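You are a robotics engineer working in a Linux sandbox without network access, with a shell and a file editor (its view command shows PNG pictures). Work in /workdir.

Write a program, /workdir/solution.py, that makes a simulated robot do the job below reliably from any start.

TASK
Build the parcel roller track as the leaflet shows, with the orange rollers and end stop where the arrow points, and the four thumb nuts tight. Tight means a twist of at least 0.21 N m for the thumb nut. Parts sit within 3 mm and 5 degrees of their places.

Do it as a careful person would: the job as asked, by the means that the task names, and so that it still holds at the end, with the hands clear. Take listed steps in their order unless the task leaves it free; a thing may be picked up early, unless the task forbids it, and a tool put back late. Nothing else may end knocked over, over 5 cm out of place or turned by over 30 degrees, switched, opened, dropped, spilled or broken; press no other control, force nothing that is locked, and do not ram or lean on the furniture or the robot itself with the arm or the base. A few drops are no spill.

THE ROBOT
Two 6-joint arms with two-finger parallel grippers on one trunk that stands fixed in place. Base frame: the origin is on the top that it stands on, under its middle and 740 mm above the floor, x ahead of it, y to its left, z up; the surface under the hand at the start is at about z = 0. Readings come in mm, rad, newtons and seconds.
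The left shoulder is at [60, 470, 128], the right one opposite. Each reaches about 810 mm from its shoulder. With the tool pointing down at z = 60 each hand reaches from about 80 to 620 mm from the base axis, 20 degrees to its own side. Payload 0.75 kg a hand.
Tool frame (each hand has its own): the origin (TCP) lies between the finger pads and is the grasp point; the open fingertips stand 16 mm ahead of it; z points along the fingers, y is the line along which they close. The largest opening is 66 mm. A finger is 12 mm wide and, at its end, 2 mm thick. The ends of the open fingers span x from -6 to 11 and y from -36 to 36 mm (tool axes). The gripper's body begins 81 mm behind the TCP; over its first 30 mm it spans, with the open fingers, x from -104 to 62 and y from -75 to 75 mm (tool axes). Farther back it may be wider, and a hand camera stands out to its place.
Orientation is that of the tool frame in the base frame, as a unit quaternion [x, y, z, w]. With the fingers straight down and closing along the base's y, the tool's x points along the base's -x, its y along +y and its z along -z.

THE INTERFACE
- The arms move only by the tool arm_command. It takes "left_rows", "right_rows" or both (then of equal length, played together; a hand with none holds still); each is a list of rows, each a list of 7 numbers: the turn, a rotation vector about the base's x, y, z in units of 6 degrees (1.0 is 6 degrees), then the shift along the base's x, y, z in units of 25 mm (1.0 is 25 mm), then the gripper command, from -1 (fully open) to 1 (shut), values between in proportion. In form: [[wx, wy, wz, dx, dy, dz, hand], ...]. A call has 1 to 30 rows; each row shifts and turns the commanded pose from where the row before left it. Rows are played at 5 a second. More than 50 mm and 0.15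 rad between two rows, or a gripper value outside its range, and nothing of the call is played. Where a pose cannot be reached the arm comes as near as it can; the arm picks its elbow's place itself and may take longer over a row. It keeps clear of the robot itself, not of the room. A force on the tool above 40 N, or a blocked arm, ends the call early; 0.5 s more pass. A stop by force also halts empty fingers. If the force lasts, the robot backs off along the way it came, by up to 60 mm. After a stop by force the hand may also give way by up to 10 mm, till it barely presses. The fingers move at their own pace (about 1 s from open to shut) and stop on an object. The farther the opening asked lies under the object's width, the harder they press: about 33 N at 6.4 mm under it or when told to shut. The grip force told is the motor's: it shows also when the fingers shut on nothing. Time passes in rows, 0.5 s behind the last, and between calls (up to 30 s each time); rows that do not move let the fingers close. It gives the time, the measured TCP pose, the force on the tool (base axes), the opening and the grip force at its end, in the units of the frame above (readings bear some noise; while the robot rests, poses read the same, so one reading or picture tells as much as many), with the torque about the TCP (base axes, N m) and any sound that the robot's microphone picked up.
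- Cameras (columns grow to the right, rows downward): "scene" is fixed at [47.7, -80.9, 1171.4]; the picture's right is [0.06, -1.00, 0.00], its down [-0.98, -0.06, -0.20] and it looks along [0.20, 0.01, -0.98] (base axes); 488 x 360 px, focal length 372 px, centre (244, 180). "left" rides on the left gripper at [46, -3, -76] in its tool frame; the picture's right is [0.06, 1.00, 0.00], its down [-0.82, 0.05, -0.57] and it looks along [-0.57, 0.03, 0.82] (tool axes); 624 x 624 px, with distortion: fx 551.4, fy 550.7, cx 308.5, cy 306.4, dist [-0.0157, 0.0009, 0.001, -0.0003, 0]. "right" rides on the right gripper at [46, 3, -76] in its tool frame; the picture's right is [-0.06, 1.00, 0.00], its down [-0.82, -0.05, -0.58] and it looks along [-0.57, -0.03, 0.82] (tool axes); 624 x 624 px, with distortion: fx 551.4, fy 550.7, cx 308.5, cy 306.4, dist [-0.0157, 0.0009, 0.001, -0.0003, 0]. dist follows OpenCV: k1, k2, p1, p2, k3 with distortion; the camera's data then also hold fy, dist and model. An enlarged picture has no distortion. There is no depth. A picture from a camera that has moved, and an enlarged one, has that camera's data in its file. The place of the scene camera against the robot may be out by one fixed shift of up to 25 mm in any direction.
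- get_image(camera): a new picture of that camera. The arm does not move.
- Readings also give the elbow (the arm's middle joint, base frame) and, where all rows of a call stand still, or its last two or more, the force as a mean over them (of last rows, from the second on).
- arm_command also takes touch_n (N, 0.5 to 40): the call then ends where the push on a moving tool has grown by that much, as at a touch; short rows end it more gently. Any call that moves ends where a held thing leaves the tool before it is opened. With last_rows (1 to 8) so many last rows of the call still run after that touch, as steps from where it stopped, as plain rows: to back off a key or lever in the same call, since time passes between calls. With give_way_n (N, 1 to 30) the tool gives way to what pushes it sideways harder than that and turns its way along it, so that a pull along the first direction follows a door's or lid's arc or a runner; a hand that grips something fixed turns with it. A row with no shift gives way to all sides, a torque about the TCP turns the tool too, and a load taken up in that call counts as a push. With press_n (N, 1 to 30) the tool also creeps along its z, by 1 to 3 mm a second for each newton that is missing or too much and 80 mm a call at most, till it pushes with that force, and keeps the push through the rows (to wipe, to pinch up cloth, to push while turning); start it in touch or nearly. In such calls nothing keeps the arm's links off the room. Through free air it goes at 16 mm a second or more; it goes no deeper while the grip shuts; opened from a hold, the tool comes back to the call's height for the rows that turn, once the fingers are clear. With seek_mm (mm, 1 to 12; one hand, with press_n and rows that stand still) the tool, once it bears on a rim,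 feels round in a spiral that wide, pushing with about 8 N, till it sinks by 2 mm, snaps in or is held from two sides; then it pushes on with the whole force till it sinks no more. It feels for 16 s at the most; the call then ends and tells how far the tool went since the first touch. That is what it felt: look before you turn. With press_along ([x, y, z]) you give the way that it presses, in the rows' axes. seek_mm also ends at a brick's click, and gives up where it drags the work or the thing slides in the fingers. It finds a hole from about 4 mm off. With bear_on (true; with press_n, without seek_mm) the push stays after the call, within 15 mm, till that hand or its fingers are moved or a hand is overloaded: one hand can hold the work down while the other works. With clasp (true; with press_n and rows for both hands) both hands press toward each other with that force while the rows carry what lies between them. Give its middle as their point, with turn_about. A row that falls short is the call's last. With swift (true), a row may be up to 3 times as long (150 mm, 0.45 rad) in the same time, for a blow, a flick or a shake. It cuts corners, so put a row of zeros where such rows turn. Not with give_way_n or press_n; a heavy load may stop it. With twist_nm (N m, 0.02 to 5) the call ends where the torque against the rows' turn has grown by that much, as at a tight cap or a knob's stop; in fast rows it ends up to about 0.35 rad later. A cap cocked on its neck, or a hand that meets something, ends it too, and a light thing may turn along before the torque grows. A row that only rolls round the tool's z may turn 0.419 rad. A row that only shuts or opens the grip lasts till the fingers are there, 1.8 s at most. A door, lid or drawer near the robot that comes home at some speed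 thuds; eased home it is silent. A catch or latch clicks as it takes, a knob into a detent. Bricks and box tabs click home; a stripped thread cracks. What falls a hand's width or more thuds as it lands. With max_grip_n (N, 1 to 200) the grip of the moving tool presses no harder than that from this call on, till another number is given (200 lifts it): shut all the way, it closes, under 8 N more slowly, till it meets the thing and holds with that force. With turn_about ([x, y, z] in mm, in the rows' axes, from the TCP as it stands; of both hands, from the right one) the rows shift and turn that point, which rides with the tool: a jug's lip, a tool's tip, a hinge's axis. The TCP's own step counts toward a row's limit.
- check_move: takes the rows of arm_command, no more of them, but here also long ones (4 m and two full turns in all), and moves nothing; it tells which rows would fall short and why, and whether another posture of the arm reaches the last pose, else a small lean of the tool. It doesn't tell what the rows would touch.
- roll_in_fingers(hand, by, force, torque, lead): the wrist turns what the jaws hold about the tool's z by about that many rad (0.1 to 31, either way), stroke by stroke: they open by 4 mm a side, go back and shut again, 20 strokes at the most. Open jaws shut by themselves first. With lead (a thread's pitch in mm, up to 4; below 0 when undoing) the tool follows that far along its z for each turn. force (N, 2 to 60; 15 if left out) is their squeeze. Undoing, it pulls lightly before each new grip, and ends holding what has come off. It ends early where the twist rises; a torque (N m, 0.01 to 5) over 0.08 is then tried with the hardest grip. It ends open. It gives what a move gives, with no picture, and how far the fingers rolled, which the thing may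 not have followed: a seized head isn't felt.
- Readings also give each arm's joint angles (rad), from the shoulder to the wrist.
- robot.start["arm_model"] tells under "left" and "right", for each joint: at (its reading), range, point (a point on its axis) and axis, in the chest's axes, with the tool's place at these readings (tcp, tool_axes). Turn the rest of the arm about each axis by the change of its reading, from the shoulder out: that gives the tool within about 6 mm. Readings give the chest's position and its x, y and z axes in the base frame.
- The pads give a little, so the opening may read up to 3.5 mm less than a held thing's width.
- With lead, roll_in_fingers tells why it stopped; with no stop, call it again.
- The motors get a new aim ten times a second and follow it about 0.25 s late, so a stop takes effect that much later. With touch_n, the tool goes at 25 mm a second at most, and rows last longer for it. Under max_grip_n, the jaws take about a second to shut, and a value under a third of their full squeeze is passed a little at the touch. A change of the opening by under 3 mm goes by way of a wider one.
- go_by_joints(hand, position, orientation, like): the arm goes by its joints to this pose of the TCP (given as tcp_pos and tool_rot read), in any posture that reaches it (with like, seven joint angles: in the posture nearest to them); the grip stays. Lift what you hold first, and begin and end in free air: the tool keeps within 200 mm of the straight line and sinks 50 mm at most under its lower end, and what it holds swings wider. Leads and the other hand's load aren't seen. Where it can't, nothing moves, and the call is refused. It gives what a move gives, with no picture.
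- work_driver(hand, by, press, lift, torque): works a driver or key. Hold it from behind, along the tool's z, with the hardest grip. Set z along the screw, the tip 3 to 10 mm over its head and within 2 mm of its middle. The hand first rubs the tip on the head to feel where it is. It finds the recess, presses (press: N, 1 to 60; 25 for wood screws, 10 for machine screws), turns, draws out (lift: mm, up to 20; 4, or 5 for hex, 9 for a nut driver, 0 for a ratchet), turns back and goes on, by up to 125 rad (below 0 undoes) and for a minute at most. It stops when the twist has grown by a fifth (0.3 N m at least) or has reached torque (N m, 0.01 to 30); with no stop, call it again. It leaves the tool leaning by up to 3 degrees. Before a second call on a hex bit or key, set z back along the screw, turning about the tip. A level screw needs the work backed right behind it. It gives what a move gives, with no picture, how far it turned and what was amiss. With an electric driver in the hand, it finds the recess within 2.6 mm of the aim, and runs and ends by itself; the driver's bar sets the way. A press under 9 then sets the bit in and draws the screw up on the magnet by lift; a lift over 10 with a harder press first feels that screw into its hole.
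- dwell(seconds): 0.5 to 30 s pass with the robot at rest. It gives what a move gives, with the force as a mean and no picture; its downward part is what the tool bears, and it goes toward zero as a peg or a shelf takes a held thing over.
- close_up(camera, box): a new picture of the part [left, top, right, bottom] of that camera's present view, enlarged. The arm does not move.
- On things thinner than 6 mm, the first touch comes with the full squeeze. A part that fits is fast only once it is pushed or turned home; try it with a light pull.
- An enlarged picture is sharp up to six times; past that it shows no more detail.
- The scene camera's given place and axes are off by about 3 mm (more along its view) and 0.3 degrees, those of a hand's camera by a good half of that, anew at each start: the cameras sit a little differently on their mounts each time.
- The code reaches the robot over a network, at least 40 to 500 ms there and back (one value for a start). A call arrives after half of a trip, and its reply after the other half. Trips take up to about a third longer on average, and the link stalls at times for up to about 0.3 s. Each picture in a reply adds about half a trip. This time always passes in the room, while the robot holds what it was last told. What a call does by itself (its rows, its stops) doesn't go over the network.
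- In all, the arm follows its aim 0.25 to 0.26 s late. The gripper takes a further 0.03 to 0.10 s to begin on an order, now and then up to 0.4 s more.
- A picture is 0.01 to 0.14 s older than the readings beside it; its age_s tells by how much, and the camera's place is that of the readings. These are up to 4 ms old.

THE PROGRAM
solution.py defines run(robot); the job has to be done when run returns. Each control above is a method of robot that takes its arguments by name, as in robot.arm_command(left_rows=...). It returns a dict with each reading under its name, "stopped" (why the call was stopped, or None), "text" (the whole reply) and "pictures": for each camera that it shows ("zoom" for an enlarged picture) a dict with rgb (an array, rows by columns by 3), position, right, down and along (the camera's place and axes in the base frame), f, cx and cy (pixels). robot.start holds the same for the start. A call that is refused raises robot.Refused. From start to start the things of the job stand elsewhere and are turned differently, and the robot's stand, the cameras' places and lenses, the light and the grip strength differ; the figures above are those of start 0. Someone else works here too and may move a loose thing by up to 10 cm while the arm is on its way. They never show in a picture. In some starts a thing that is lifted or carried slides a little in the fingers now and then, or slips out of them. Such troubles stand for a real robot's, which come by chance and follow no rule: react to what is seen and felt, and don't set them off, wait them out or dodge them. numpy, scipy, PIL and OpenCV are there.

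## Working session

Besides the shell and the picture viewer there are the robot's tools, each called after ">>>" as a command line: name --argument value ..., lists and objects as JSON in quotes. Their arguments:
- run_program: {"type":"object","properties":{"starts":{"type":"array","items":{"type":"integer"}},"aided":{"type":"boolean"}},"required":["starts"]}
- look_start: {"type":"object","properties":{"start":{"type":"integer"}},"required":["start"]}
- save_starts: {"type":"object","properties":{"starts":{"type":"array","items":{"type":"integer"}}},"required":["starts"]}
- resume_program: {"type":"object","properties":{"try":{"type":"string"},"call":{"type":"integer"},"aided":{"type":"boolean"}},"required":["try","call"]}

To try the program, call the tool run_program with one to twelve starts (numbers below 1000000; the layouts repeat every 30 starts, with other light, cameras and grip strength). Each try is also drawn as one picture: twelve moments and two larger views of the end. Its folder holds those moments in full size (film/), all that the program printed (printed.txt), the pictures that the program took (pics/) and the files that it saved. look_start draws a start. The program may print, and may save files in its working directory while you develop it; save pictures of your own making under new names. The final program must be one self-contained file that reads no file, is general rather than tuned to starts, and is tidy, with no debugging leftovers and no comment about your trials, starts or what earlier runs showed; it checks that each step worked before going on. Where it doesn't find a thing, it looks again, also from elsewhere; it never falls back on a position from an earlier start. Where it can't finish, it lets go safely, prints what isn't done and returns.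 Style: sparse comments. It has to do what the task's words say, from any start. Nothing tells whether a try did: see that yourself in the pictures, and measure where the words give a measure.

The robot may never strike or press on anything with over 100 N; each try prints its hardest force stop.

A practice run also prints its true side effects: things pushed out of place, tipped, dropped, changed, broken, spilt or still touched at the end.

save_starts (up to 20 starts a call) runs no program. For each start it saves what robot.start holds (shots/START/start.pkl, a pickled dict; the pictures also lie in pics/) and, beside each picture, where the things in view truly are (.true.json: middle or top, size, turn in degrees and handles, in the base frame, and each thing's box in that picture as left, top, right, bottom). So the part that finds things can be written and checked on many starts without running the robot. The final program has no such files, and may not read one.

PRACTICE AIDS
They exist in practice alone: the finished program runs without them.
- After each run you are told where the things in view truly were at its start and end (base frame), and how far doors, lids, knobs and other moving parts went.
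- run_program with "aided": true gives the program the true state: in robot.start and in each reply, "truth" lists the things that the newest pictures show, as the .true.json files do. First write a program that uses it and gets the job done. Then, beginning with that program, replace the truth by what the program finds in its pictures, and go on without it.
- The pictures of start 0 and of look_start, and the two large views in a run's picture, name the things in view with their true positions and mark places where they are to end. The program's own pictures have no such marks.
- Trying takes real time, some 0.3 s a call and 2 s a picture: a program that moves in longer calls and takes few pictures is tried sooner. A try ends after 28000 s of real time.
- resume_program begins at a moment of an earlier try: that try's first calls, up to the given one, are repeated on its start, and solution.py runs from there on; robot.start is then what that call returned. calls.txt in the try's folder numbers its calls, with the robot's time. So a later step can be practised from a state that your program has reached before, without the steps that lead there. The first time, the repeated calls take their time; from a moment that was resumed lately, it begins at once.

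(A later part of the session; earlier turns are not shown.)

```bash
cd /workdir; cat src/e_world.py
```

```text
# ---------------------------------------------------------------- what is known

def doubt(across, height, tilt, yaw):
    return np.array([across, across, height, tilt, tilt, yaw], float)


def agreement(J, ends, matched):
    """The share of edge points that match: along the part, across it or at its ends, whichever is worst."""
    w = unit(J[:, :3])[:, [0, 1, 0]] ** 2
    w[:, 2] *= ends
    return ((matched @ w + 3 * matched.mean()) / (w.sum(0) + 3)).min()


class Part:
    """A part, with its pose in its holder's frame: the table's (None), the bed's or a hand's."""

    def __init__(self, kind, index):
        self.kind, self.shape, self.index = kind, SHAPES[kind], index
        self.T, self.holder, self.lost = np.eye(4), None, True
        self.goal, self.rack, self.racked, self.found = None, None, False, False


class World:
    """A Kalman filter over the errors of arms and cameras and the poses of all parts, fed with edges in pictures."""

    def __init__(self, start):
        self.arms = {name: Arm(name, start) for name in ('left', 'right')}
        for i, arm in enumerate(self.arms.values()):
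            arm.index = 6 + 30 * i + np.arange(30)
        self.scene = np.zeros(6)
        kinds = [kind for kind, count in COUNT.items() for _ in range(count)]
        self.parts = [Part(kind, 66 + 6 * i + np.arange(6)) for i, kind in enumerate(kinds)]
        self.bed, self.whites, self.leaflets = self.parts[0], {}, []
        self.forget()

    def forget(self):
        """Keeps the estimates, but doubts them as much as at first."""
        self.P = np.diag(np.r_[doubt(15, 15, .006, .006), ARM_DOUBT, ARM_DOUBT, np.zeros(6 * len(self.parts))] ** 2)
        for p in self.known():
            self.lay(p, p.T)

    def of(self, *kinds):
        return [p for p in self.parts if p.kind in kinds]

    def refit(self, views):
        """Fits the same pictures anew, now that the errors are known well enough for the filter to be linear."""
        self.forget()
        prior = np.diag(self.P).copy()
        x = np.concatenate([self.scene] + [np.r_[a.x[:REST.start], np.zeros(6)] for a in self.arms.values()])
        for view in views:
            self.advance(view)
            self.observe(view, limit=3)
        self.nudge(self.P[:, :len(x)] @ (-x / np.maximum(prior[:len(x)], 1e-12)))

    def other(self, arm):
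        return self.arms['right' if arm.name == 'left' else 'left']

    def put(self, part, T, holder, sigma):
        """Sets a part's pose in the base frame afresh."""
        part.holder, part.lost, part.racked = holder, False, False
        part.T = inv(self.frame(holder)[0]) @ T
        self.P[part.index] = self.P[:, part.index] = 0
        self.blur(part, sigma)

    def blur(self, part, sigma):
        """Adds doubt, given along the base's axes, to a part's pose."""
        R = self.where(part)[:3, :3]
        A = block_diag(R.T, R.T) * sigma
        if part.kind in ROLLERS + ROUND:
            A[3 if part.kind in ROLLERS else 5] = 0
        self.P[np.ix_(part.index, part.index)] += A @ A.T

    def frame(self, thing, postures=None):
        """A thing's pose, and how it moves with the filter's state."""
        G = np.zeros((6, len(self.P)))
        if thing is None:
            return np.eye(4), G
        if isinstance(thing, Part):
            T, G = self.frame(thing.holder, postures)
            T = T @ thing.T
            G[:, thing.index] = adjoint(T)
            return T, G
        a = postures[thing.name] if postures else thing.a
        F = thing.true_frames(a)
        J, i = thing.twists(F), thing.index
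        G[:, i[ZERO]], G[:, i[SAG]] = J, J * thing.loads(a)
        G[:, i[BASE]], G[:, i[REST]] = adjoint(pose(thing.shoulder)), adjoint(F[-1])
        return F[-1], G

    def where(self, thing, postures=None):
        if isinstance(thing, Part):
            return self.where(thing.holder, postures) @ thing.T
        return np.eye(4) if thing is None else thing.tool(postures[thing.name] if postures else None)

    def camera(self, view):
        if view.camera == 'scene':
            G = np.zeros((6, len(self.P)))
            G[:, :6] = adjoint(view.given)
            return view.given @ exp6(self.scene), G
        arm = self.arms[view.camera]
        T, G = self.frame(arm, view.postures)
        T = T @ arm.mount @ exp6(arm.x[MOUNT])
        G[:, arm.index[MOUNT]] = adjoint(T)
        return T, G

    def fixtures(self):
        for p in self.parts:
            if p.racked:
                p.rack = flat(*p.T[:2, 3], 0, yaw_of(p.T))
        return [(RACK, p.rack) for p in self.parts if p.rack is not None] + [(MAST, np.eye(4))]

    def bodies(self, parts, postures=None):
        arms = [b for name, arm in self.arms.items() for b in arm.bodies(postures[name] if postures else None)]
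        return [(p.shape, self.where(p, postures)) for p in parts] + self.fixtures() + arms

    def known(self):
        return [p for p in self.parts if not p.lost]

    def accept(self, view):
        """Notes the arms' postures for a new picture, and balances its colours."""
        if view.camera in self.arms:
            arm = self.arms[view.camera]
            a = arm.angles(view.given @ inv(arm.mount))
            arm.a = arm.a + wrap(a - arm.a)
        view.postures = {name: arm.a for name, arm in self.arms.items()}
        self.advance(view)
        self.whites[view.camera] = view.balance(self.camera(view)[0], self.bodies(self.known()), self.whites.get(view.camera))
        return view

    def advance(self, view):
        """What the arm model leaves unexplained changes as the arm moves."""
        for name, arm in self.arms.items():
            i, keep = arm.index[REST], np.exp(-norm(view.postures[name] - arm.last_seen) / .5 - .02)
            arm.x[REST] *= keep
            self.P[i] *= keep
            self.P[:, i] *= keep
            self.P[i, i] += (1 - keep ** 2) * ARM_DOUBT[REST] ** 2
            arm.last_seen = view.postures[name]

    def save(self):
        return self.P.copy(), self.scene.copy(), [a.x.copy() for a in self.arms.values()], [p.T for p in self.parts]

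    def restore(self, saved):
        self.P, self.scene = saved[0].copy(), saved[1].copy()
        for arm, x in zip(self.arms.values(), saved[2]):
            arm.x = x.copy()
        for part, T in zip(self.parts, saved[3]):
            part.T = T

    def nudge(self, dx):
        self.scene += dx[:6]
        for arm in self.arms.values():
            arm.x += dx[arm.index]
        for part in self.parts:
            part.T = part.T @ exp6(dx[part.index])

    def acquire(self, view, part, place, nudges):
        """Fits a part from several first guesses, made by place(nudge); gives how well the best one fits."""
        tries = []
        for i, nudge in enumerate(nudges):
            place(nudge)
            tries.append((self.observe(view, [part], learn=False).get(part, (0, 0))[1], -i))
            if tries[-1][0] > .8:
                break
        share, i = max(tries)
        place(nudges[-i if share > .55 else 0])
        if share > .55:
            self.observe(view, [part])
        return share

    def acquire_lying(self, view, part, T):
        steps = (0, 0), (8, 0), (-8, 0), (0, 7), (0, -7), (18, 0), (-18, 0), (8, 7), (8, -7), (-8, 7), (-8, -7), (34, 0), (-34, 0)
        T = flat(*T[:3, 3], yaw_of(T))
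        return self.acquire(view, part, lambda d: self.lay(part, T @ shift(*d)), steps[:1 if part.kind in ROUND else None])

    def acquire_held(self, view, part):
        arm, T = part.holder, part.T
        steps = [shift(x, 0, z) @ turn('y', p) for z in (0, 5) for x in (0, 7, -7) for p in (0, .06, -.06, .14, -.14, .24, -.24)]
        return self.acquire(view, part, lambda D: self.put(part, arm.tool() @ D @ T, arm, doubt(3, 3, .04, .04)), steps)

    def lay(self, part, T):
        racked = part.kind in ROLLERS and T[2, 3] > 17
        height = RACK_HEIGHT if racked else 10 * (part.kind in ROLLERS)
        self.put(part, flat(*T[:2, 3], height, yaw_of(T)), None, doubt(40, .3 if racked else .05, .04 / part.shape.size, .1))
        part.racked = racked

    def aim(self, view, reach=90):
        """Turns a hand camera that is still far off until the parts lie about where it shows them."""
        Tc, G = self.camera(view)
        parts = self.known()
        bodies = self.bodies(parts, view.postures)
        S = view.samples(Tc, bodies, range(len(parts)), 10)
        if len(S['u']) < 60:
            return
        rolls = DEG * np.arange(-6, 6.1, 2)
        sets = [dict(S, u=view.c + (S['u'] - view.c) @ turn('z', r)[:2, :2]) for r in rolls]
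        sets = [{name: a[view.within(s['u'])] for name, a in s.items()} for s in sets]
        _, i, d = view.best_shift(sets, reach)
        # The shift tells where the middle of the parts lies in the picture, the roll how they are turned.
        centre = view.rays(S['u'].mean(0)[None])[0]
        z = S['z'].mean()
        seen = self.frame(parts[np.bincount(S['body']).argmax()], view.postures)[1]
        D = inv(adjoint(Tc)) @ (seen - G)
        H = np.array([[1 / z, 0, -centre[0] / z, 0, 1, 0], [0, 1 / z, -centre[1] / z, -1, 0, 0], [0, 0, 0, 0, 0, 1]]) @ D
        gain = self.P @ H.T @ inv(H @ self.P @ H.T + np.diag([.008, .008, .025]) ** 2)
        self.nudge(gain @ np.r_[d / view.f, -rolls[i]])

    def observe(self, view, only=None, limit=6., learn=True):
        """Fits the parts to a picture. Gives for each part how many edge points should show and the share that do."""
        parts = self.known()
        Tc, Gc = self.camera(view)
        bodies = self.bodies(parts, view.postures)
        S = view.samples(Tc, bodies, [i for i, p in enumerate(parts) if only is None or p in only])
        counts = np.bincount(S['body'], minlength=len(parts))
        used = np.flatnonzero(counts >= 6)
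        if not len(used):
            return {}
        S = {name: a[counts[S['body']] >= 6] for name, a in S.items()}
        rows = [np.flatnonzero(S['body'] == i) for i in used]
        Z = [inv(Tc) @ bodies[i][1] for i in used]
        D = np.vstack([inv(adjoint(bodies[i][1])) @ (self.frame(parts[i], view.postures)[1] - Gc) for i in used])
        shake = np.vstack([inv(adjoint(z)) for z in Z]) * doubt(.1, .1, .0003, .0003)
        scale = view.f[0] / S['z']
        slack = np.concatenate([(.05 + .2 / scale[k].mean()) * doubt(1, 1, 1 / parts[i].shape.size, 1 / parts[i].shape.size)
                                for i, k in zip(used, rows)])
        C = D @ self.P @ D.T + shake @ shake.T + np.diag(slack ** 2)
        fine = np.maximum(.6, .12 * scale)
        ends = (abs(S['X'][:, 0]) > 135) & (S['inner'] != GREY) & (S['inner'] != STEEL)
        y, u, J = np.zeros(len(C)), S['u'].copy(), np.zeros((len(scale), 6))
        valid, reach, post = np.ones(len(used)), None, C
        for stage in range(7):
            spread = np.zeros(len(u))
            for b, k in enumerate(rows):
                M = Z[b] @ exp6(y[6 * b:6 * b + 6])
                Xc = apply(M, S['X'][k])
                u[k] = view.pixels(Xc)
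                g = S['n'][k] * view.f / Xc[:, 2:]
                g = np.c_[g, -(g * Xc[:, :2]).sum(1) / Xc[:, 2]] @ M[:3, :3]
                J[k] = np.c_[g, np.cross(S['X'][k], g)]
                spread[k] = np.sqrt(((J[k] @ C[6 * b:6 * b + 6, 6 * b:6 * b + 6]) * J[k]).sum(1))
            reach = np.clip(3 * spread + 2, 0, np.minimum(limit * scale + 2, 36)) if reach is None else .6 * reach
            final = (reach < 5 * fine).all() or stage == 6
            reach = np.maximum(reach, 4 * fine)
            offset, fit = view.match(S, u, reach)
            body = np.searchsorted(used, S['body'])
            step = np.zeros(len(C))
            for tight in .6, .4, .25, .18, .18, .18:
                r = offset - (J * step.reshape(-1, 6)[body]).sum(1)
                share = np.array([agreement(J[k], ends[k], (fit[k] > 0) & (abs(r[k]) < 1.5 * fine[k])) for k in rows])
                if final and tight < .2:
                    valid = share > .4
                w = valid[body] * fit / (1 + (r / (tight * reach)) ** 2) ** 2 * .25 / fine ** 2
                A = block_diag(*[(J[k].T * w[k]) @ J[k] for k in rows])
                pull = np.concatenate([(J[k].T * w[k]) @ offset[k] for k in rows]) + A @ y
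                keep = inv(np.eye(len(C)) + A @ C)
                step = C @ keep @ pull - y
            y += step
            if final:
                break
        if learn:
            PD = self.P @ D.T
            self.nudge(PD @ keep @ pull)
            self.P -= PD @ keep @ A @ PD.T
            self.P = (self.P + self.P.T) / 2
        view.fit = S, u, r, fit
        return {parts[i]: (len(k), s) for i, k, s in zip(used, rows, share)}
```

```bash
cd /workdir; cat src/f_find.py src/g_plan.py
```

```text
# ---------------------------------------------------------------- finding parts

AREA = (20, 690), (-560, 660)
CELL = 1.5


def ringed(name, x, y, gap, weight=1.):
    """A patch of a map that counts for a part, with a border that counts against it."""
    return [(name, -x, x, -y, y, weight),
            (name, -x, x, y + gap, y + gap + 5, -.35 * weight), (name, -x, x, -y - gap - 5, -y - gap, -.35 * weight),
            (name, x + gap, x + gap + 5, -y, y, -.15 * weight), (name, -x - gap - 5, -x - gap, -y, y, -.15 * weight)]


def mirrored(name, x0, x1, y0, y1, weight):
    return [(name, x0, x1, y0, y1, weight / 2), (name, -x1, -x0, -y1, -y0, weight / 2)]


# For each kind: the turns to try, in degrees, and the patches (map, x from, x to, y from, y to, weight) that make its score.
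TEMPLATES = {
    'bed': (range(0, 360, 4), [('red', -105, 50, -7, 7, .5), ('red', 55, 80, -16, 16, .3), ('red', 80, 104, -4, 4, .2),
                               ('red', -105, 45, 15, 30, -.5), ('red', -105, 45, -30, -15, -.5)]),
    'rail': (range(0, 180, 2), ringed('blue', 153, 6, 7)),
    'bar': (range(0, 180, 2), ringed('yellow', 153, 5, 6)),
    'stop': (range(0, 180, 5), mirrored('red', 34, 72, -6, 6, .7) + [('black', -26, 26, -9, 9, .3), ('red', -24, 24, -6, 6, -.7)]
             + mirrored('red', 34, 72, 13, 19, -.5)),
    'orange': (range(0, 180, 5), ringed('orange', 44, 7, 10)),
    'steel': (range(0, 180, 5), ringed('shiny', 44, 8, 10) + mirrored('cap', 45, 51, -6, 6, .6)),
    'nut': ([0], ringed('brass', 10, 10, 7)),
    'spacer': ([0], ringed('dark', 6, 6, 7, 1.2)),
}
# A map's material, and two heights at which a part's footprint shows that material from any side.
FOOTPRINTS = {'red': (RED, 10, 10), 'blue': (BLUE, 4, 22), 'yellow': (YELLOW, 4, 15), 'black': (BLACK, 10, 22),
              'orange': (ORANGE, 22, 22), 'brass': (BRASS, 4, 15), 'dark': (BLACK, 4, 10), 'wood': (WOOD, 4, 4)}


class Plan:
    """A picture as maps of materials, seen from above."""

    def __init__(self, view, Tc, area=AREA):
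        self.xs, self.ys = (np.arange(lo, hi, CELL) for lo, hi in area)
        self.view, self.Tc, self.layers, self.maps = view, Tc, {}, {}

    def layer(self, z):
        if z not in self.layers:
            image, covered = self.view.from_above(self.Tc, self.xs, self.ys, z)
            self.layers[z] = traits(image), covered
        return self.layers[z]

    def material(self, m, z):
        seen, covered = self.layer(z)
        return likeness(seen, m, (.07, .07, .06)) * covered

    def map(self, name):
        if name in FOOTPRINTS and name not in self.maps:
            m, low, high = FOOTPRINTS[name]
            self.maps[name] = np.minimum(self.material(m, low), self.material(m, high))
        elif name not in self.maps:
            (red, blue, level), covered = self.layer(22)
            plain = np.exp(-(np.maximum(red, 0) / .16) ** 2 - (np.minimum(blue, 0) / .2) ** 2) * (red > -.3) * covered
            window = np.ones((7, 7), np.uint8)
            high, low = cv2.dilate(level, window), cv2.erode(level, window)
            self.maps['shiny'] = plain * np.clip(((high - low) / (high + .1) - .1) / .2, 0, 1) * (level > .25)
            self.maps['cap'] = np.clip((cv2.morphologyEx(level, cv2.MORPH_CLOSE, window) / (level + .1) - 1), 0, 1) * covered
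        return np.float32(self.maps[name])

    def at(self, name, X):
        i, j = (np.clip(((v - axis[0]) / CELL).round().astype(int), 0, len(axis) - 1) for v, axis in zip(X.T, (self.xs, self.ys)))
        return self.map(name)[i, j]

    def proposals(self, kind, least=.3, most=14):
        """Likely poses on the table, the best first."""
        turns, patches = TEMPLATES[kind]
        seeds = np.argwhere(cv2.blur(self.map('black' if kind == 'stop' else patches[0][0]), (7, 7)) > .3)
        seeds = seeds[seeds.sum(1) % 2 == 0] if len(seeds) > 8000 else seeds
        if not len(seeds):
            return []
        best, angle = np.zeros(len(seeds)), np.zeros(len(seeds))
        for degrees in turns:
            R = turn('z', degrees * DEG)[:2, :2]
            p = seeds @ R
            reach = np.array([max(abs(v) for q in patches for v in q[i:i + 2]) for i in (1, 3)]) / CELL + 3
            origin = np.floor(p.min(0) - reach)
            size = (p.max(0) + reach - origin).astype(int) + 1
            M = np.c_[R[::-1, ::-1], (R @ origin)[::-1]]
            i, j = (p - origin).round().astype(int).T
            sums, score = {}, 0
            for name, *box, weight in patches:
                if name not in sums:
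                    sums[name] = cv2.integral(cv2.warpAffine(self.map(name), M, tuple(size[::-1]),
                                                             flags=cv2.WARP_INVERSE_MAP), sdepth=cv2.CV_32F)
                x0, x1, y0, y1 = np.round(np.array(box) / CELL).astype(int) + [0, 1, 0, 1]
                s = sums[name]
                score += weight * (s[i + x1, j + y1] - s[i + x0, j + y1] - s[i + x1, j + y0] + s[i + x0, j + y0]) / (x1 - x0) / (y1 - y0)
            angle[score > best] = degrees * DEG
            best = np.maximum(best, score)
        X, found = np.c_[self.xs[seeds[:, 0]], self.ys[seeds[:, 1]]], []
        while best.max() > least and len(found) < most:
            k = best.argmax()
            found.append((flat(*X[k], 0, angle[k]), best[k]))
            d = abs((X - X[k]) @ found[-1][0][:2, :2])
            best[(d < [.25 * SHAPES[kind].size + 9, 13]).all(1)] = 0
        return found


def discover(world, view, area=AREA):
    """Looks in a picture for the parts that are missing."""
    plan = Plan(view, world.camera(view)[0], area)
    beside = [[x, y, 0] for x in range(-40, 41, 10) for y in (-20, -17, 17, 20)]
    for kind in COUNT:
        missing = [p for p in world.of(kind) if p.lost]
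        for T, score in plan.proposals(kind) if missing else ():
            racked = kind in ROLLERS and plan.at('wood', apply(T, beside)[:, :2]).mean() > .3
            T = T @ shift(z=RACK_HEIGHT if racked else 10 * (kind in ROLLERS))
            skin = apply(T, SHAPES[kind].skin)
            inside = [apply(inv(world.where(p)), skin) for p in world.known()]
            if score < .5 or any(((X > p.shape.lo - 3) & (X < p.shape.hi + 3)).all(1).mean() > .1 for X, p in zip(inside, world.known())):
                continue
            part = min(missing, key=lambda p: norm(p.T[:2, 3] - T[:2, 3]))
            saved = world.save()
            share = world.acquire_lying(view, part, T)
            if share > .66 or score > .8 and (racked or kind not in ROLLERS + ROUND):
                part.found = True
                missing.remove(part)
                if not missing:
                    break
            else:
                world.restore(saved)
                part.lost = True


def find_leaflets(world, view):
    """The leaflet's foot is the first long line behind the bed. Those of the jobs next door stand in line with it."""
    racks = [T[1, 3] for shape, T in world.fixtures() if shape is RACK] + [world.bed.T[1, 3] + y for y in (-350, 350)]
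    middle = (min(racks) + max(racks)) / 2
    xs = np.arange(apply(world.bed.T, world.bed.shape.skin)[:, 0].max() + 35, AREA[0][1])
    level = cv2.GaussianBlur(view.from_above(world.camera(view)[0], xs, middle + np.arange(-190., 190), 0)[0].mean(2), (0, 0), .6)
    line = np.median(abs(level[2:] - level[:-2]), 1)
    X = np.vstack([apply(p.T, p.shape.skin) for p in world.known()])
    line[xs[1:-1] < X[abs(X[:, 1] - middle) < 190, 0].max()] = 0
    world.leaflets = [shift(xs[np.argmax(line > .5 * line.max())] - 2, middle + y) @ turn('y', .58) for y in (-790, 0, 790)]


# ---------------------------------------------------------------- planning

class Trouble(Exception):
    pass


# For each kind: its width between the fingers, the height of the fingertips on it, and the offsets to try along it.
GRIPS = {'rail': (18, 6, (0, 18, -18)), 'bar': (16, 4, (0, 18, -18)), 'stop': (26, 5, (0,)), 'steel': (20, -8, (0,)),
         'orange': (20, -8, (0,)), 'spacer': (19, 2.5, (0,)), 'nut': (27.5, 3, (0,))}
PICK_GAP, PLACE_GAP, LIFT, HOVER = 12., 6., 65., 22.


def entry_height(kind):
    """How high a part is when it first meets the studs or the rails."""
    return 49. if kind in ROLLERS else STUD_TOP


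def grasps(kind):
    """Tool poses in the part's frame, with their costs."""
    _, tips, offsets = GRIPS[kind]
    return [(shift(x, 0, tips + 6 * abs(np.sin(p * DEG))) @ turn('y', p * DEG) @ DOWN @ shift(2.5, 0, -16), (p / 15) ** 2 + abs(x) / 6)
            for x in offsets for p in (0, 10, -10, 20, -20, 30, -30, 40, -40)]


def symmetries(kind):
    """Turns that leave a part the same, with their costs."""
    yaws = np.arange(0, 360, 15 if kind in ROUND else 180) * DEG
    rolls = (0, 10, -10, 17, -17, 25, -25) if kind in ROLLERS else (0,)
    return np.array([turn('z', y) @ turn('x', r * DEG) for y in yaws for r in rolls]), np.tile(np.square(rolls) / 150, len(yaws))


class Space:
    """What an arm has to keep clear of."""

    def __init__(self, world, arm, ignore=None, alone=False):
        self.arm, self.other = arm, None
        bodies = [(p.shape, world.where(p)) for p in world.parts if p.found and p is not ignore and p.holder is not arm]
        bodies += world.fixtures() + [(FOOT, pose(a.shoulder * [1, 1, 0])) for a in world.arms.values()]
        bodies += [(LEAFLET, T) for T in world.leaflets]
        boxes = [(T[:3, :3] @ M.T, apply(T, box.mean(0)), abs(M @ (box[1] - box[0])) / 2, r)
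                 for shape, T in bodies for box, (M, r) in zip(shape.boxes, shape.rounding)]
        self.R, self.centre, self.half, self.radius = map(np.array, zip(*boxes))
        self.extent = (abs(self.R) @ self.half[..., None])[..., 0]
        if not alone:
            other = world.other(arm)
            centres, radii = other.balls(other.a)
            tips = apply(other.tool(), [[0, y, z] for y in (-30, 30) for z in (-5, -50)])
            self.other = np.vstack([centres, tips]), np.r_[radii, 25, 25, 38, 38]

    def distance(self, X, horizon):
        """From each point to the nearest thing, up to the horizon."""
        flat_X = X.reshape(-1, 3)
        least = np.full(len(flat_X), float(horizon))
        lo, hi = self.centre - self.extent - horizon, self.centre + self.extent + horizon
        for i in np.flatnonzero(((lo < flat_X.max(0)) & (hi > flat_X.min(0))).all(1)):
            q = abs((flat_X - self.centre[i]) @ self.R[i]) - self.half[i]
            across = np.hypot(*np.maximum(q[:, :2] + self.radius[i], 0).T) - self.radius[i]
            least = np.minimum(least, np.hypot(np.maximum(across, 0), np.maximum(q[:, 2], 0)))
        if self.other:
            for centre, r in zip(*self.other):
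                least = np.minimum(least, norm(flat_X - centre) - r - 10)
        return least.reshape(X.shape[:-1])

    def clearance(self, A, width, held=None, horizon=30):
        """For a stack of postures: the room round the fingers and what they hold, and round the rest of the arm."""
        X = FINGER_POINTS + [0, width / 2, 0]
        X = np.vstack([X, X * [1, -1, 1]] + ([apply(held.T, held.shape.skin)] if held else []))
        centres, radii = self.arm.balls(A)
        arm = np.minimum(self.distance(centres, horizon + radii.max()), centres[..., 2] - 30) - radii
        return self.distance(apply(self.arm.tool(A), X), horizon).min(-1), arm.min(-1)

    def site_costs(self, poses, width, rise, sweep=False):
        """The cost of each tool pose as a place to work at, coming from rise above it."""
        A = self.arm.solve(np.stack([shift(z=z) @ poses for z in (0, .3 * rise, .6 * rise, rise)], 1))
        if sweep:
            A = np.concatenate([A] + [A[:, :1] + [0, 0, 0, 0, 0, r] for r in (-1.6, -1.2, -.8, -.4, .4, .8, 1.2, 1.6)], 1)
        room, cost = self.arm.room(A).min(1), np.full(len(poses), np.inf)
        k = np.flatnonzero(room > 0)
        if len(k):
            fingers, rest = (c.min(1) for c in self.clearance(A[k], width))
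            tight = 4 / (fingers + .3) + 15 / np.maximum(rest, 1) + .25 / (room[k] + .1) + .1 * A[k, 0, 5] ** 2
            cost[k] = np.where((fingers > .7) & (rest > 8), tight, np.inf)
        return cost

    def route(self, goal):
        """Postures that lead the arm to the goal through free air."""
        arm = self.arm

        def room(A):
            return np.minimum(*self.clearance(A, arm.width, arm.held))

        def free(a, b, margin):
            A = np.linspace(a, b, int(abs(b - a) @ [25, 25, 18, 8, 10, 8]) + 2)
            return room(A).min() >= margin and arm.tool(A)[:, 2, 3].min() > min(100, *arm.tool(A[[0, -1]])[:, 2, 3]) - 5

        def raised(a, z):
            T = arm.tool(a)
            b = arm.solve(shift(z=max(0, z - T[2, 3])) @ T)
            return np.clip(a + wrap(b - a), arm.limits[0] - .05, arm.limits[1] + .05)

        ends = np.clip(room(np.array([arm.a, goal])) - 3, -1, 20)
        if free(arm.a, goal, 20):
            return [goal]
        rng = np.random.default_rng(0)
        for detours in 0, 40:
            for z in 135, 170, 220, 280:
                a, b = raised(arm.a, z), raised(goal, z)
                if not (free(arm.a, a, ends[0]) and free(b, goal, ends[1])):
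                    continue
                if free(a, b, 18):
                    return [a, b, goal]
                for k in range(detours):
                    via = a + (b - a) * rng.uniform(0, 1, 6) + rng.normal(0, .15 + k / 60, 6) * [1, .5, .5, 0, 0, 1]
                    via[3:5] = (a + b)[3] / 2, ((a + b)[[1, 2, 4]].sum() / 2) - via[1] - via[2]
                    if arm.room(via) > 0 and free(a, via, 18) and free(via, b, 18):
                        return [a, via, b, goal]
        raise Trouble('no free way for the %s arm' % arm.name)

    def viewpoints(self, target, distances, margin):
        """Free postures in which the arm's camera looks at the target."""
        leans = [turn('y', p * DEG) @ turn('x', r * DEG) for p, r in ((0, 0), (-18, 0), (18, 0), (-10, 14), (-10, -14), (-32, 0))]
        poses = np.array([flat(*target, az * DEG) @ lean @ DOWN @ shift(.57 * d - 46, 0, 76 - .82 * d)
                          for d in distances for az in range(0, 360, 20) for lean in leans])
        A = self.arm.solve(poses)
        A = A[(self.arm.room(A) > .1) & (poses[:, 2, 3] > 100 + margin) & (abs(poses[:, 1, 3]) < 620) & (poses[:, 0, 3] > 60)]
        return A[np.minimum(*self.clearance(A, 66, horizon=margin + 1)) >= margin] if len(A) else A


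class Move:
    """An arm takes a part by a grasp, after the turn spin, and brings it to the pose end."""

    def __init__(self, cost=np.inf, arm=None, part=None, grasp=None, spin=None, end=None, goal=None):
        self.cost, self.arm, self.part, self.grasp, self.spin, self.end, self.goal = cost, arm, part, grasp, spin, end, goal


def options(space, kind, T, width, rise, threaded=False):
    """For each grasp, the least cost of working at a part's pose T, and the turn that gives it."""
    G, (S, extra) = np.array([g for g, _ in grasps(kind)]), symmetries(kind)
    G = G[:1] if threaded else G
    cost = np.full((len(grasps(kind)), len(S)), np.inf)
    cost[:len(G)] = space.site_costs((T @ S @ G[:, None]).reshape(-1, 4, 4), width, rise, threaded).reshape(len(G), -1) + extra
    return cost.min(1), S[cost.argmin(1)]


def pick_options(world, arm, part, T=None):
    space = Space(world, arm, part, alone=True)
    return options(space, part.kind, world.where(part) if T is None else T, GRIPS[part.kind][0] + PICK_GAP, LIFT)


def place_options(world, arm, kind, goal):
    rise = entry_height(kind) + HOVER - goal[2, 3]
    return options(Space(world, arm, alone=True), kind, world.where(world.bed) @ goal, GRIPS[kind][0] + PLACE_GAP, rise, kind == 'nut')


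def combine(arm, part, pick, place, end, goal=None):
    G, extra = zip(*grasps(part.kind))
    total = pick[0] + place[0] + extra
    k = total.argmin()
    return Move(total[k], arm, part, G[k], pick[1][k], end @ place[1][k], goal)


def relay(world, part, picks, takers):
    """A move to a free spot on the table from which another arm can take the part on."""
    arms, best, tried = list(world.arms.values()), Move(), 0
    spots = np.array([flat(x, y, 10 * (part.kind in ROLLERS), yaw) for x in range(110, 540, 15) for y in range(-260, 320, 15)
                      for yaw in ([0] if part.kind in ROUND else [0, PI / 2])])
    reach = np.max([norm(spots[:, :2, 3] - a.shoulder[:2]) for a in arms], 0)
    spots, reach = spots[reach < 660], reach[reach < 660]
    room = Space(world, arms[0], part, alone=True).distance(apply(spots, part.shape.skin[::3]), 40).min(1)
    for k in np.argsort(np.maximum(reach, 545) - 2.5 * room):
        if room[k] < 12 or tried > 8 and best.arm or tried > 60:
            continue
        tried += 1
        there = {arm: pick_options(world, arm, part, spots[k]) for arm in arms}
        for arm, place in takers.items():
            giver = world.other(arm)
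            move = combine(giver, part, picks[giver], there[giver], spots[k])
            move.cost += combine(arm, part, there[arm], place, spots[k]).cost + 60 / room[k]
            best = min(best, move, key=lambda m: m.cost)
    return best


def next_move(world, kind, goals):
    """Shares the loose parts of a kind out among the goals, and gives the hardest of those moves."""
    arms = list(world.arms.values())
    parts = [p for p in world.of(kind) if p.goal is None and not p.lost]
    picks = [{arm: pick_options(world, arm, p) for arm in arms} for p in parts]
    places = [{arm: place_options(world, arm, kind, g) for arm in arms} for g in goals]
    moves = [[min((combine(arm, p, pick[arm], place[arm], g, g) for arm in arms), key=lambda m: m.cost)
              for g, place in zip(goals, places)] for p, pick in zip(parts, picks)]
    cost = np.minimum([[m.cost for m in row] for row in moves], 100)
    pairs = sorted(zip(*linear_sum_assignment(cost)), key=lambda ij: (cost[ij] == 100, -cost[ij]))
    for i, j in pairs:
        move = moves[i][j] if cost[i, j] < 100 else relay(world, parts[i], picks[i], places[j])
        if move.cost < np.inf:
            return move
    raise Trouble('no arm can bring a %s to its place' % kind)
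```

```bash
cd /workdir; cat src/h_rig.py dev/hook.py dev/mk.sh dev/st.py dev/show.py dev/t6.py
```

```text
# ---------------------------------------------------------------- moving and looking

# How far each joint trails its command through friction, and how far it sags: at no load, and for each N m of load.
FRICTION = np.array([[1.6, 4.2, 8.5, 4.4, 4.5, 2.2], [0, 1.3, 0, 0, 0, 0]]) / 1000
DROOP = np.array([[0, 12, -7, 0, 0, 0], [0, -2.4, 0, 0, 0, 0]]) / 1000


def pace(amount):
    """Shares of a way that takes this many rows at full speed, with a gentle start and end."""
    n = 1
    while np.minimum(np.minimum(np.arange(n) + 1, n - np.arange(n)) / 2.5, 1).sum() < amount:
        n += 1
    speed = np.minimum(np.minimum(np.arange(n) + 1, n - np.arange(n)), 2.5)
    return speed.cumsum() / speed.sum()


def rows_needed(poses, speed):
    steps = np.array([log6(inv(a) @ b) for a, b in zip(poses, poses[1:])])
    return len(steps) * max(norm(steps[:, :3]).max() / speed, norm(steps[:, 3:]).max() / .115)


class Rig:
    def __init__(self, robot):
        self.robot, self.world = robot, World(robot.start)
        self.arms = list(self.world.arms.values())
        self.lenses = {name: View(name, picture) for name, picture in robot.start['pictures'].items()}

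    def call(self, control, **arguments):
        reply = getattr(self.robot, control)(**arguments)
        for arm in self.arms:
            arm.read(reply)
        return reply

    def send(self, arm, rows, **options):
        for i in range(0, len(rows), 30):
            reply = self.call('arm_command', **{arm.name + '_rows': [[*map(float, r), arm.squeeze] for r in rows[i:i + 30]]}, **options)
            if reply['stopped']:
                arm.resume()
                raise Trouble('the %s arm stopped: %s' % (arm.name, reply['stopped']))
        return reply

    def play(self, arm, path, gain=.45, **options):
        """Leads the arm through postures, allowing for its joints' friction and learning their sag."""
        rows, last, sliding = [], arm.a, np.zeros(6)
        for a, load in zip(path, abs(arm.loads(path))):
            sliding = np.clip(sliding + (a - last) / .001, -1, 1)
            lead = DROOP + FRICTION * sliding
            T = arm.frames(a + arm.bias + lead[0] + lead[1] * load)[-1]
            rows.append(np.r_[log6(T @ inv(arm.command))[3:] / (6 * DEG), (T - arm.command)[:3, 3] / 25])
            last, arm.command = a, T
        self.send(arm, rows, **options)
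        arm.bias = arm.bias + gain * np.clip(last - arm.a, -.02, .02) * (abs(sliding) == 1)

    def swing(self, arm, goal):
        t = pace(rows_needed(arm.frames(np.linspace(arm.a, goal, 16))[-1], 38))
        self.play(arm, arm.a + t[:, None] * (goal - arm.a), .6)

    def travel(self, arm, goal):
        try:
            route = Space(self.world, arm).route(goal)
        except Trouble:
            self.make_way(self.world.other(arm))
            route = Space(self.world, arm).route(goal)
        for a in route:
            if abs(a - arm.a).max() > .02:
                self.swing(arm, a)

    def make_way(self, arm):
        for a in Space(self.world, arm).route(arm.aside(.15, 250, 240)):
            self.swing(arm, a)

    def glide(self, arm, T, speed=12., **options):
        """Takes the tool straight to the true pose T."""
        now = arm.tool()
        path = arm.solve(between(now, T, pace(rows_needed([now, T], speed))))
        path = arm.a + wrap(path - arm.a)
        if arm.room(path).min() < min(-.05, arm.room(arm.a)):
            raise Trouble('the %s arm cannot reach' % arm.name)
        self.play(arm, path, **options)

    def miss(self, arm, T, points):
        """How far points of the tool are from where T has them; height counts for less."""
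        return norm((apply(arm.tool(), points) - apply(T, points)) * [1, 1, .35]).max()

    def settle(self, arm, T, points, tolerance, tries=8):
        for _ in range(tries):
            self.glide(arm, T)
            if self.miss(arm, T, points) < tolerance:
                break

    def rise(self, arm, height):
        self.glide(arm, shift(z=height) @ arm.tool(), 15)

    def grip(self, arm, width):
        arm.squeeze = float(np.clip(1 - width / 33, -1, 1))
        self.send(arm, np.zeros((1, 6)))

    def shoot(self, camera, box=None):
        if box is None:
            return View(camera, self.robot.get_image(camera=camera)['pictures'][camera])
        return View(camera, self.robot.close_up(camera=camera, box=[int(v) for v in box])['pictures']['zoom'])

    def eye(self, arm, a=None):
        return arm.tool(a) @ arm.mount @ exp6(arm.x[MOUNT])

    def frame_round(self, arm, X):
        """The box of the arm's camera that holds these points, or None if that is about all of it."""
        lens = self.lenses[arm.name]
        u = lens.pixels(apply(inv(self.eye(arm)), X))
        side = max(np.ptp(u, axis=0).max(), lens.size[0] / 4)
        corner = np.clip((u.min(0) + u.max(0) - side) / 2, 0, lens.size - side)
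        return np.r_[corner, corner + side] if side < .8 * lens.size.min() else None

    def overview(self):
        """The scene camera's view of the table, enlarged piece by piece."""
        lens = self.lenses['scene']
        u = np.clip(lens.pixels(apply(inv(lens.given), [[x, y, 0] for x in (50, 650) for y in (-500, 620)])), 0, lens.size)
        size = -(-lens.size // 3)
        lo, hi = u.min(0), u.max(0)
        xs, ys = (np.linspace(lo[i], hi[i] - size[i], int((hi[i] - lo[i]) / (size[i] - 3)) + 1).astype(int) for i in (0, 1))
        tiles = [self.robot.close_up(camera='scene', box=[int(v) for v in (x, y, x + size[0], y + size[1])])['pictures']['zoom']
                 for x in xs for y in ys]
        return self.world.accept(stitch(self.robot.get_image(camera='scene')['pictures']['scene'], tiles))

    def look(self, arm):
        return self.world.accept(self.shoot(arm.name))

    def look_together(self, arm, points):
        """Pictures from the arm's own camera and from the other one's."""
        watcher, before = self.world.other(arm), arm.a
        second, own = self.shoot(watcher.name, self.frame_round(watcher, points)), self.look(arm)
        arm.a = (before + arm.a) / 2
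        self.world.accept(second)
        arm.a = own.postures[arm.name]
        return own, second

    def post_watcher(self, arm, part):
        """Brings the other arm's camera to where it sees the held part across the holding arm's line of sight."""
        world, watcher = self.world, self.world.other(arm)
        X = apply(world.where(part), part.shape.skin[::len(part.shape.skin) // 25 + 1])
        target, space = X.mean(0), Space(world, watcher)
        A = space.viewpoints(target, (320, 420, 520) if part.shape.size > 100 else (280, 360, 460), 45)
        if min(space.clearance(watcher.a, watcher.width)) > 25 and unit(target - self.eye(watcher)[:3, 3]) @ self.eye(watcher)[:3, 2] > .96:
            A = np.vstack([A, watcher.a])
        if not len(A):
            return
        eyes = self.eye(watcher, A)[:, :3, 3]
        cost = 3 * (unit(target - eyes) @ unit(target - self.eye(arm)[:3, 3])) ** 2 + norm(target - eyes) / 300
        cost += .25 * abs(A - watcher.a).max(1) + .6 * (A != watcher.a).any(1)
        bodies = [(part.shape, world.where(part))] + arm.bodies()
        best = np.argsort(cost)[:60]
        hidden = np.array([(cast(eyes[k], unit(X - eyes[k]), bodies)[2] > 0).mean() for k in best])
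        for k in best[np.argsort(cost[best] + 4 * hidden)][:4]:
            try:
                route = space.route(A[k])
            except Trouble:
                continue
            for a in route:
                if abs(a - watcher.a).max() > .02:
                    self.swing(watcher, a)
            return


# ---- development wrapper
import pickle, sys, time, traceback
np.set_printoptions(precision=2, suppress=True, linewidth=220)
class Proxy:
    def __init__(s, robot, n=0): s.r, s.n, s.start, s.t = robot, n, robot.start, 0; s.Refused = robot.Refused
    def __getattr__(s, name):
        f = getattr(s.r, name)
        def g(**kw):
            r = f(**kw); s.n += 1; s.t = r.get('time', s.t); s.last = r
            if r.get('stopped') or name not in ('arm_command', 'get_image', 'close_up'): print('   [%d] %s stopped=%s | %s' % (s.n, name, r.get('stopped'), r['text'][:400].replace('\n', ' ; ') if name != 'arm_command' else ''))
            return r
        return g
def _draw(v):
    im = np.ascontiguousarray(v.rgb[:, :, ::-1]).copy()
    if hasattr(v, 'fit'):
        S, U, r, fit = v.fit
        for u, a, b in zip(U, r, fit): cv2.circle(im, tuple(np.round(u * 16).astype(int)), 12, (0, 0, 255) if b == 0 else (0, 255, 0) if abs(a) < 1.2 else (255, 0, 255), -1, cv2.LINE_AA, 4)
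    return im
JOB = None; LOG = []
def _wrap(cls, name, after=None, before=None):
    f = getattr(cls, name)
    def g(s, *a, **k):
        if before: before(s, *a, **k)
        r = f(s, *a, **k)
        if after: after(s, r, *a, **k)
        return r
    setattr(cls, name, g)
def _obs(s, r, view, only=None, limit=6., learn=True):
    if only is None and learn and JOB is not None:
        n = getattr(view, 'n', 0); cv2.imwrite('v%04d_%s.jpg' % (n, view.camera[0]), _draw(view))
        part = JOB.move.part if JOB.move else None
        txt = ''
        if part in r:
            txt = '%s %d:%.2f' % (part.kind, *r[part])
            if isinstance(part.holder, Arm):
                D = inv(adjoint(s.where(part))) @ (s.frame(part)[1] - s.frame(s.bed)[1]); C = D @ s.P @ D.T
                txt += ' slid%s sd%s' % (log6(JOB.move.grasp @ part.T) * [1, 1, 1, 57.3, 57.3, 57.3], np.sqrt(np.diag(C)) * [1, 1, 1, 57.3, 57.3, 57.3])
            elif part.holder is s.bed: txt += ' off%s' % (log6(inv(JOB.move.end) @ part.T) * [1, 1, 1, 57.3, 57.3, 57.3])
        print('   v%d %s sh%.2f bed(%.1f %.1f %.2f) %s low:%s' % (n, view.camera[0], mean_share(r), *s.bed.T[:2, 3], yaw_of(s.bed.T) / DEG, txt, ' '.join('%s%.2f' % (p.kind[:3], q) for p, (m, q) in r.items() if q < .5 and m > 20)))
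def _shot(s, v, *a): v.n = s.robot.n
def _glide(s, r, arm, T, speed=0, **k):
    e = log6(inv(T) @ arm.tool()); R = T[:3, :3]
    if VERBOSE: print('      g%d z%.1f e%s r%s f%s' % (s.robot.n, T[2, 3], R @ e[:3], R @ e[3:] * 57.3, arm.force.round(0)))
def _play(s, r, arm, path, gain=.7, **k): LOG.append((s.robot.n, s.robot.t, arm.name, path[-1], arm.a, arm.angles(arm.command), arm.bias, arm.force))
def _keep(s, tag):
    robot = s.robot; s.robot = None
    try: pickle.dump((s, robot.n), open('state_%04d_%s.pkl' % (robot.n, tag), 'wb'))
    except Exception as e: print('no state', e)
    s.robot = robot
def _step(s, kind, goals): _keep(s, kind); print('== %s call %d t %.0f lost %s' % (kind, s.robot.n, s.robot.t, [p.kind for p in s.world.parts if p.lost]))
def _pick(s, m): print('  pick %s %s at %s cost %.1f tilt %.0f -> %s' % (m.part.kind, m.arm.name, m.part.T[:2, 3].round(), m.cost, np.arccos(-(m.end @ m.grasp)[2, 2]) / DEG, m.end[:3, 3].round() if m.goal is not None else ('relay', m.end[:2, 3])))
_wrap(World, 'observe', _obs); _wrap(Rig, 'shoot', _shot); _wrap(Rig, 'overview', _shot); _wrap(Rig, 'glide', _glide); _wrap(Rig, 'play', _play)
_wrap(Job, 'step', before=_step); _wrap(Job, 'pick', before=_pick); _wrap(Job, 'screw', before=lambda s, m: _keep(s, 'screw'))
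import types
_m = sys.modules.get(__name__)
if __name__ != '__main__':
    _m = types.ModuleType('sol'); sys.modules['sol'] = _m
    for _k, _v in list(globals().items()):
        if isinstance(_v, type) and _v.__module__ == __name__: _v.__module__ = 'sol'; setattr(_m, _k, _v)
def load(path):
    class U(pickle.Unpickler):
        def find_class(s, mod, name): return globals()[name] if name in ('Job', 'World', 'Arm', 'Part', 'Shape', 'View', 'Move') else super().find_class(mod, name)
    job, n = U(open(path, 'rb')).load()
    for p in job.world.parts:
        p.shape = SHAPES[p.kind]
        if p.goal is not None: p.goal = min(GOALS[p.kind], key=lambda g: abs(g - p.goal).sum())
    if job.move and job.move.goal is not None: job.move.goal = min(GOALS[job.move.part.kind], key=lambda g: abs(g - job.move.goal).sum())
    return job, n
def run(robot):
    global JOB
    t0 = time.process_time()
    try:
        if RESUME:
            JOB, n = load(RESUME); JOB.robot = Proxy(robot, n)
            EXPERIMENT(JOB)
        else:
            JOB = Job(Proxy(robot)); JOB.survey(); JOB.build()
    except BaseException:
        print(traceback.format_exc()[-1200:])
    print('END call', JOB.robot.n, 't', JOB.robot.t, 'cpu', time.process_time() - t0); _keep(JOB, 'end'); pickle.dump(LOG, open('moves.pkl', 'wb'))
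#!/bin/bash
# usage: mk.sh [extra python file]
cd /workdir; cat src/*.py > solution.py
printf '\nVERBOSE = True\nRESUME = None\nEXPERIMENT = lambda job: job.build()\n' >> solution.py
cat dev/hook.py >> solution.py
[ -n "$1" ] && cat "$1" >> solution.py
python3 -c "import ast;ast.parse(open('/workdir/solution.py').read())"
import glob,sys
exec(''.join(open(f).read() for f in sorted(glob.glob('/workdir/src/*.py'))))
VERBOSE=True
exec(open('/workdir/dev/hook.py').read())
sys.path.insert(0,'/workdir/dev'); from mont import mont
import sys,glob,cv2
sys.path.insert(0,'/workdir/dev'); from mont import mont
d=sys.argv[1]; ims=[]
for n in sys.argv[3:]:
    f=glob.glob('/workdir/runs/%s/v%04d_*.jpg'%(d,int(n)))[0]; im=cv2.imread(f); cv2.putText(im,f[-10:-4],(5,20),0,.6,(0,255,255),2); ims.append(im)
cv2.imwrite('/workdir/view/a.png',mont(ims,int(sys.argv[2]),624))
exec(open('/workdir/dev/lib.py').read())
import json
def truth_world(n):
    S=pickle.load(open('shots/%d/start.pkl'%n,'rb')); W=World(S); tr=[]
    for c in('scene','left','right'):
        J=json.load(open('shots/%d/pics/000_%s.true.json'%(n,c))); J=J if isinstance(J,list) else J['things']
        for t in J:
            if not any(t['name']==q['name'] and t['centre']==q['centre'] for q in tr): tr.append(t)
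    for t in tr:
        k=NM[t['name']]; p=[p for p in W.of(k) if p.lost][0]
        W.lay(p,flat(*t['centre'][:2],t['centre'][2],(t['yaw']+90*(k in ROLLERS+('stop',)))*DEG)); p.found=True
    W.fixtures(); r=min(W.of('steel','orange'),key=lambda p:p.lost); mid=r.T[1,3]-390*np.sign(r.T[1,3]); x=min(p.T[0,3] for p in W.of('steel','orange') if not p.lost)
    foot=487 if any(abs(p.T[0,3]-v)<3 for p in W.of('steel','orange') if not p.lost for v in (207,)) or min(p.T[0,3] for p in W.of('orange') if not p.lost or True) in range(260,270) else 537
    W.leaflets=[shift(foot,mid+y)@turn('y',.58) for y in(-790,0,790)]; W.back=foot
    return W
if __name__=='__main__':
  for n in eval(sys.argv[1]):
    W=truth_world(n); out=[]; t=time.time(); W.fixtures()
    for kind,goals in GOALS.items():
        goals=list(goals)
        while goals and any(p.goal is None and not p.lost for p in W.of(kind)):
            try: m=next_move(W,kind,goals)
            except Trouble as e: out.append('FAIL-'+kind); break
            tilt=lambda T: np.arccos(-T[2,2])/DEG
            if m.goal is None: W.lay(m.part,m.end); out.append('RELAY-%s(%d,%d)%.0f'%(kind[:3],*m.end[:2,3],m.cost))
            else:
                W.put(m.part,W.bed.T@m.end,W.bed,np.zeros(6)); m.part.goal=m.goal; goals=[g for g in goals if g is not m.goal]
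                if m.cost>9: out.append('%s%s:%.0f/%.0f°'%(kind[:3],m.arm.name[0],m.cost,tilt(m.end@m.grasp)))
    print(n,'%.0fs'%(time.time()-t),'bed %d,%d'%tuple(W.bed.T[:2,3]),'back %d'%W.back,' '.join(out),flush=True)
```

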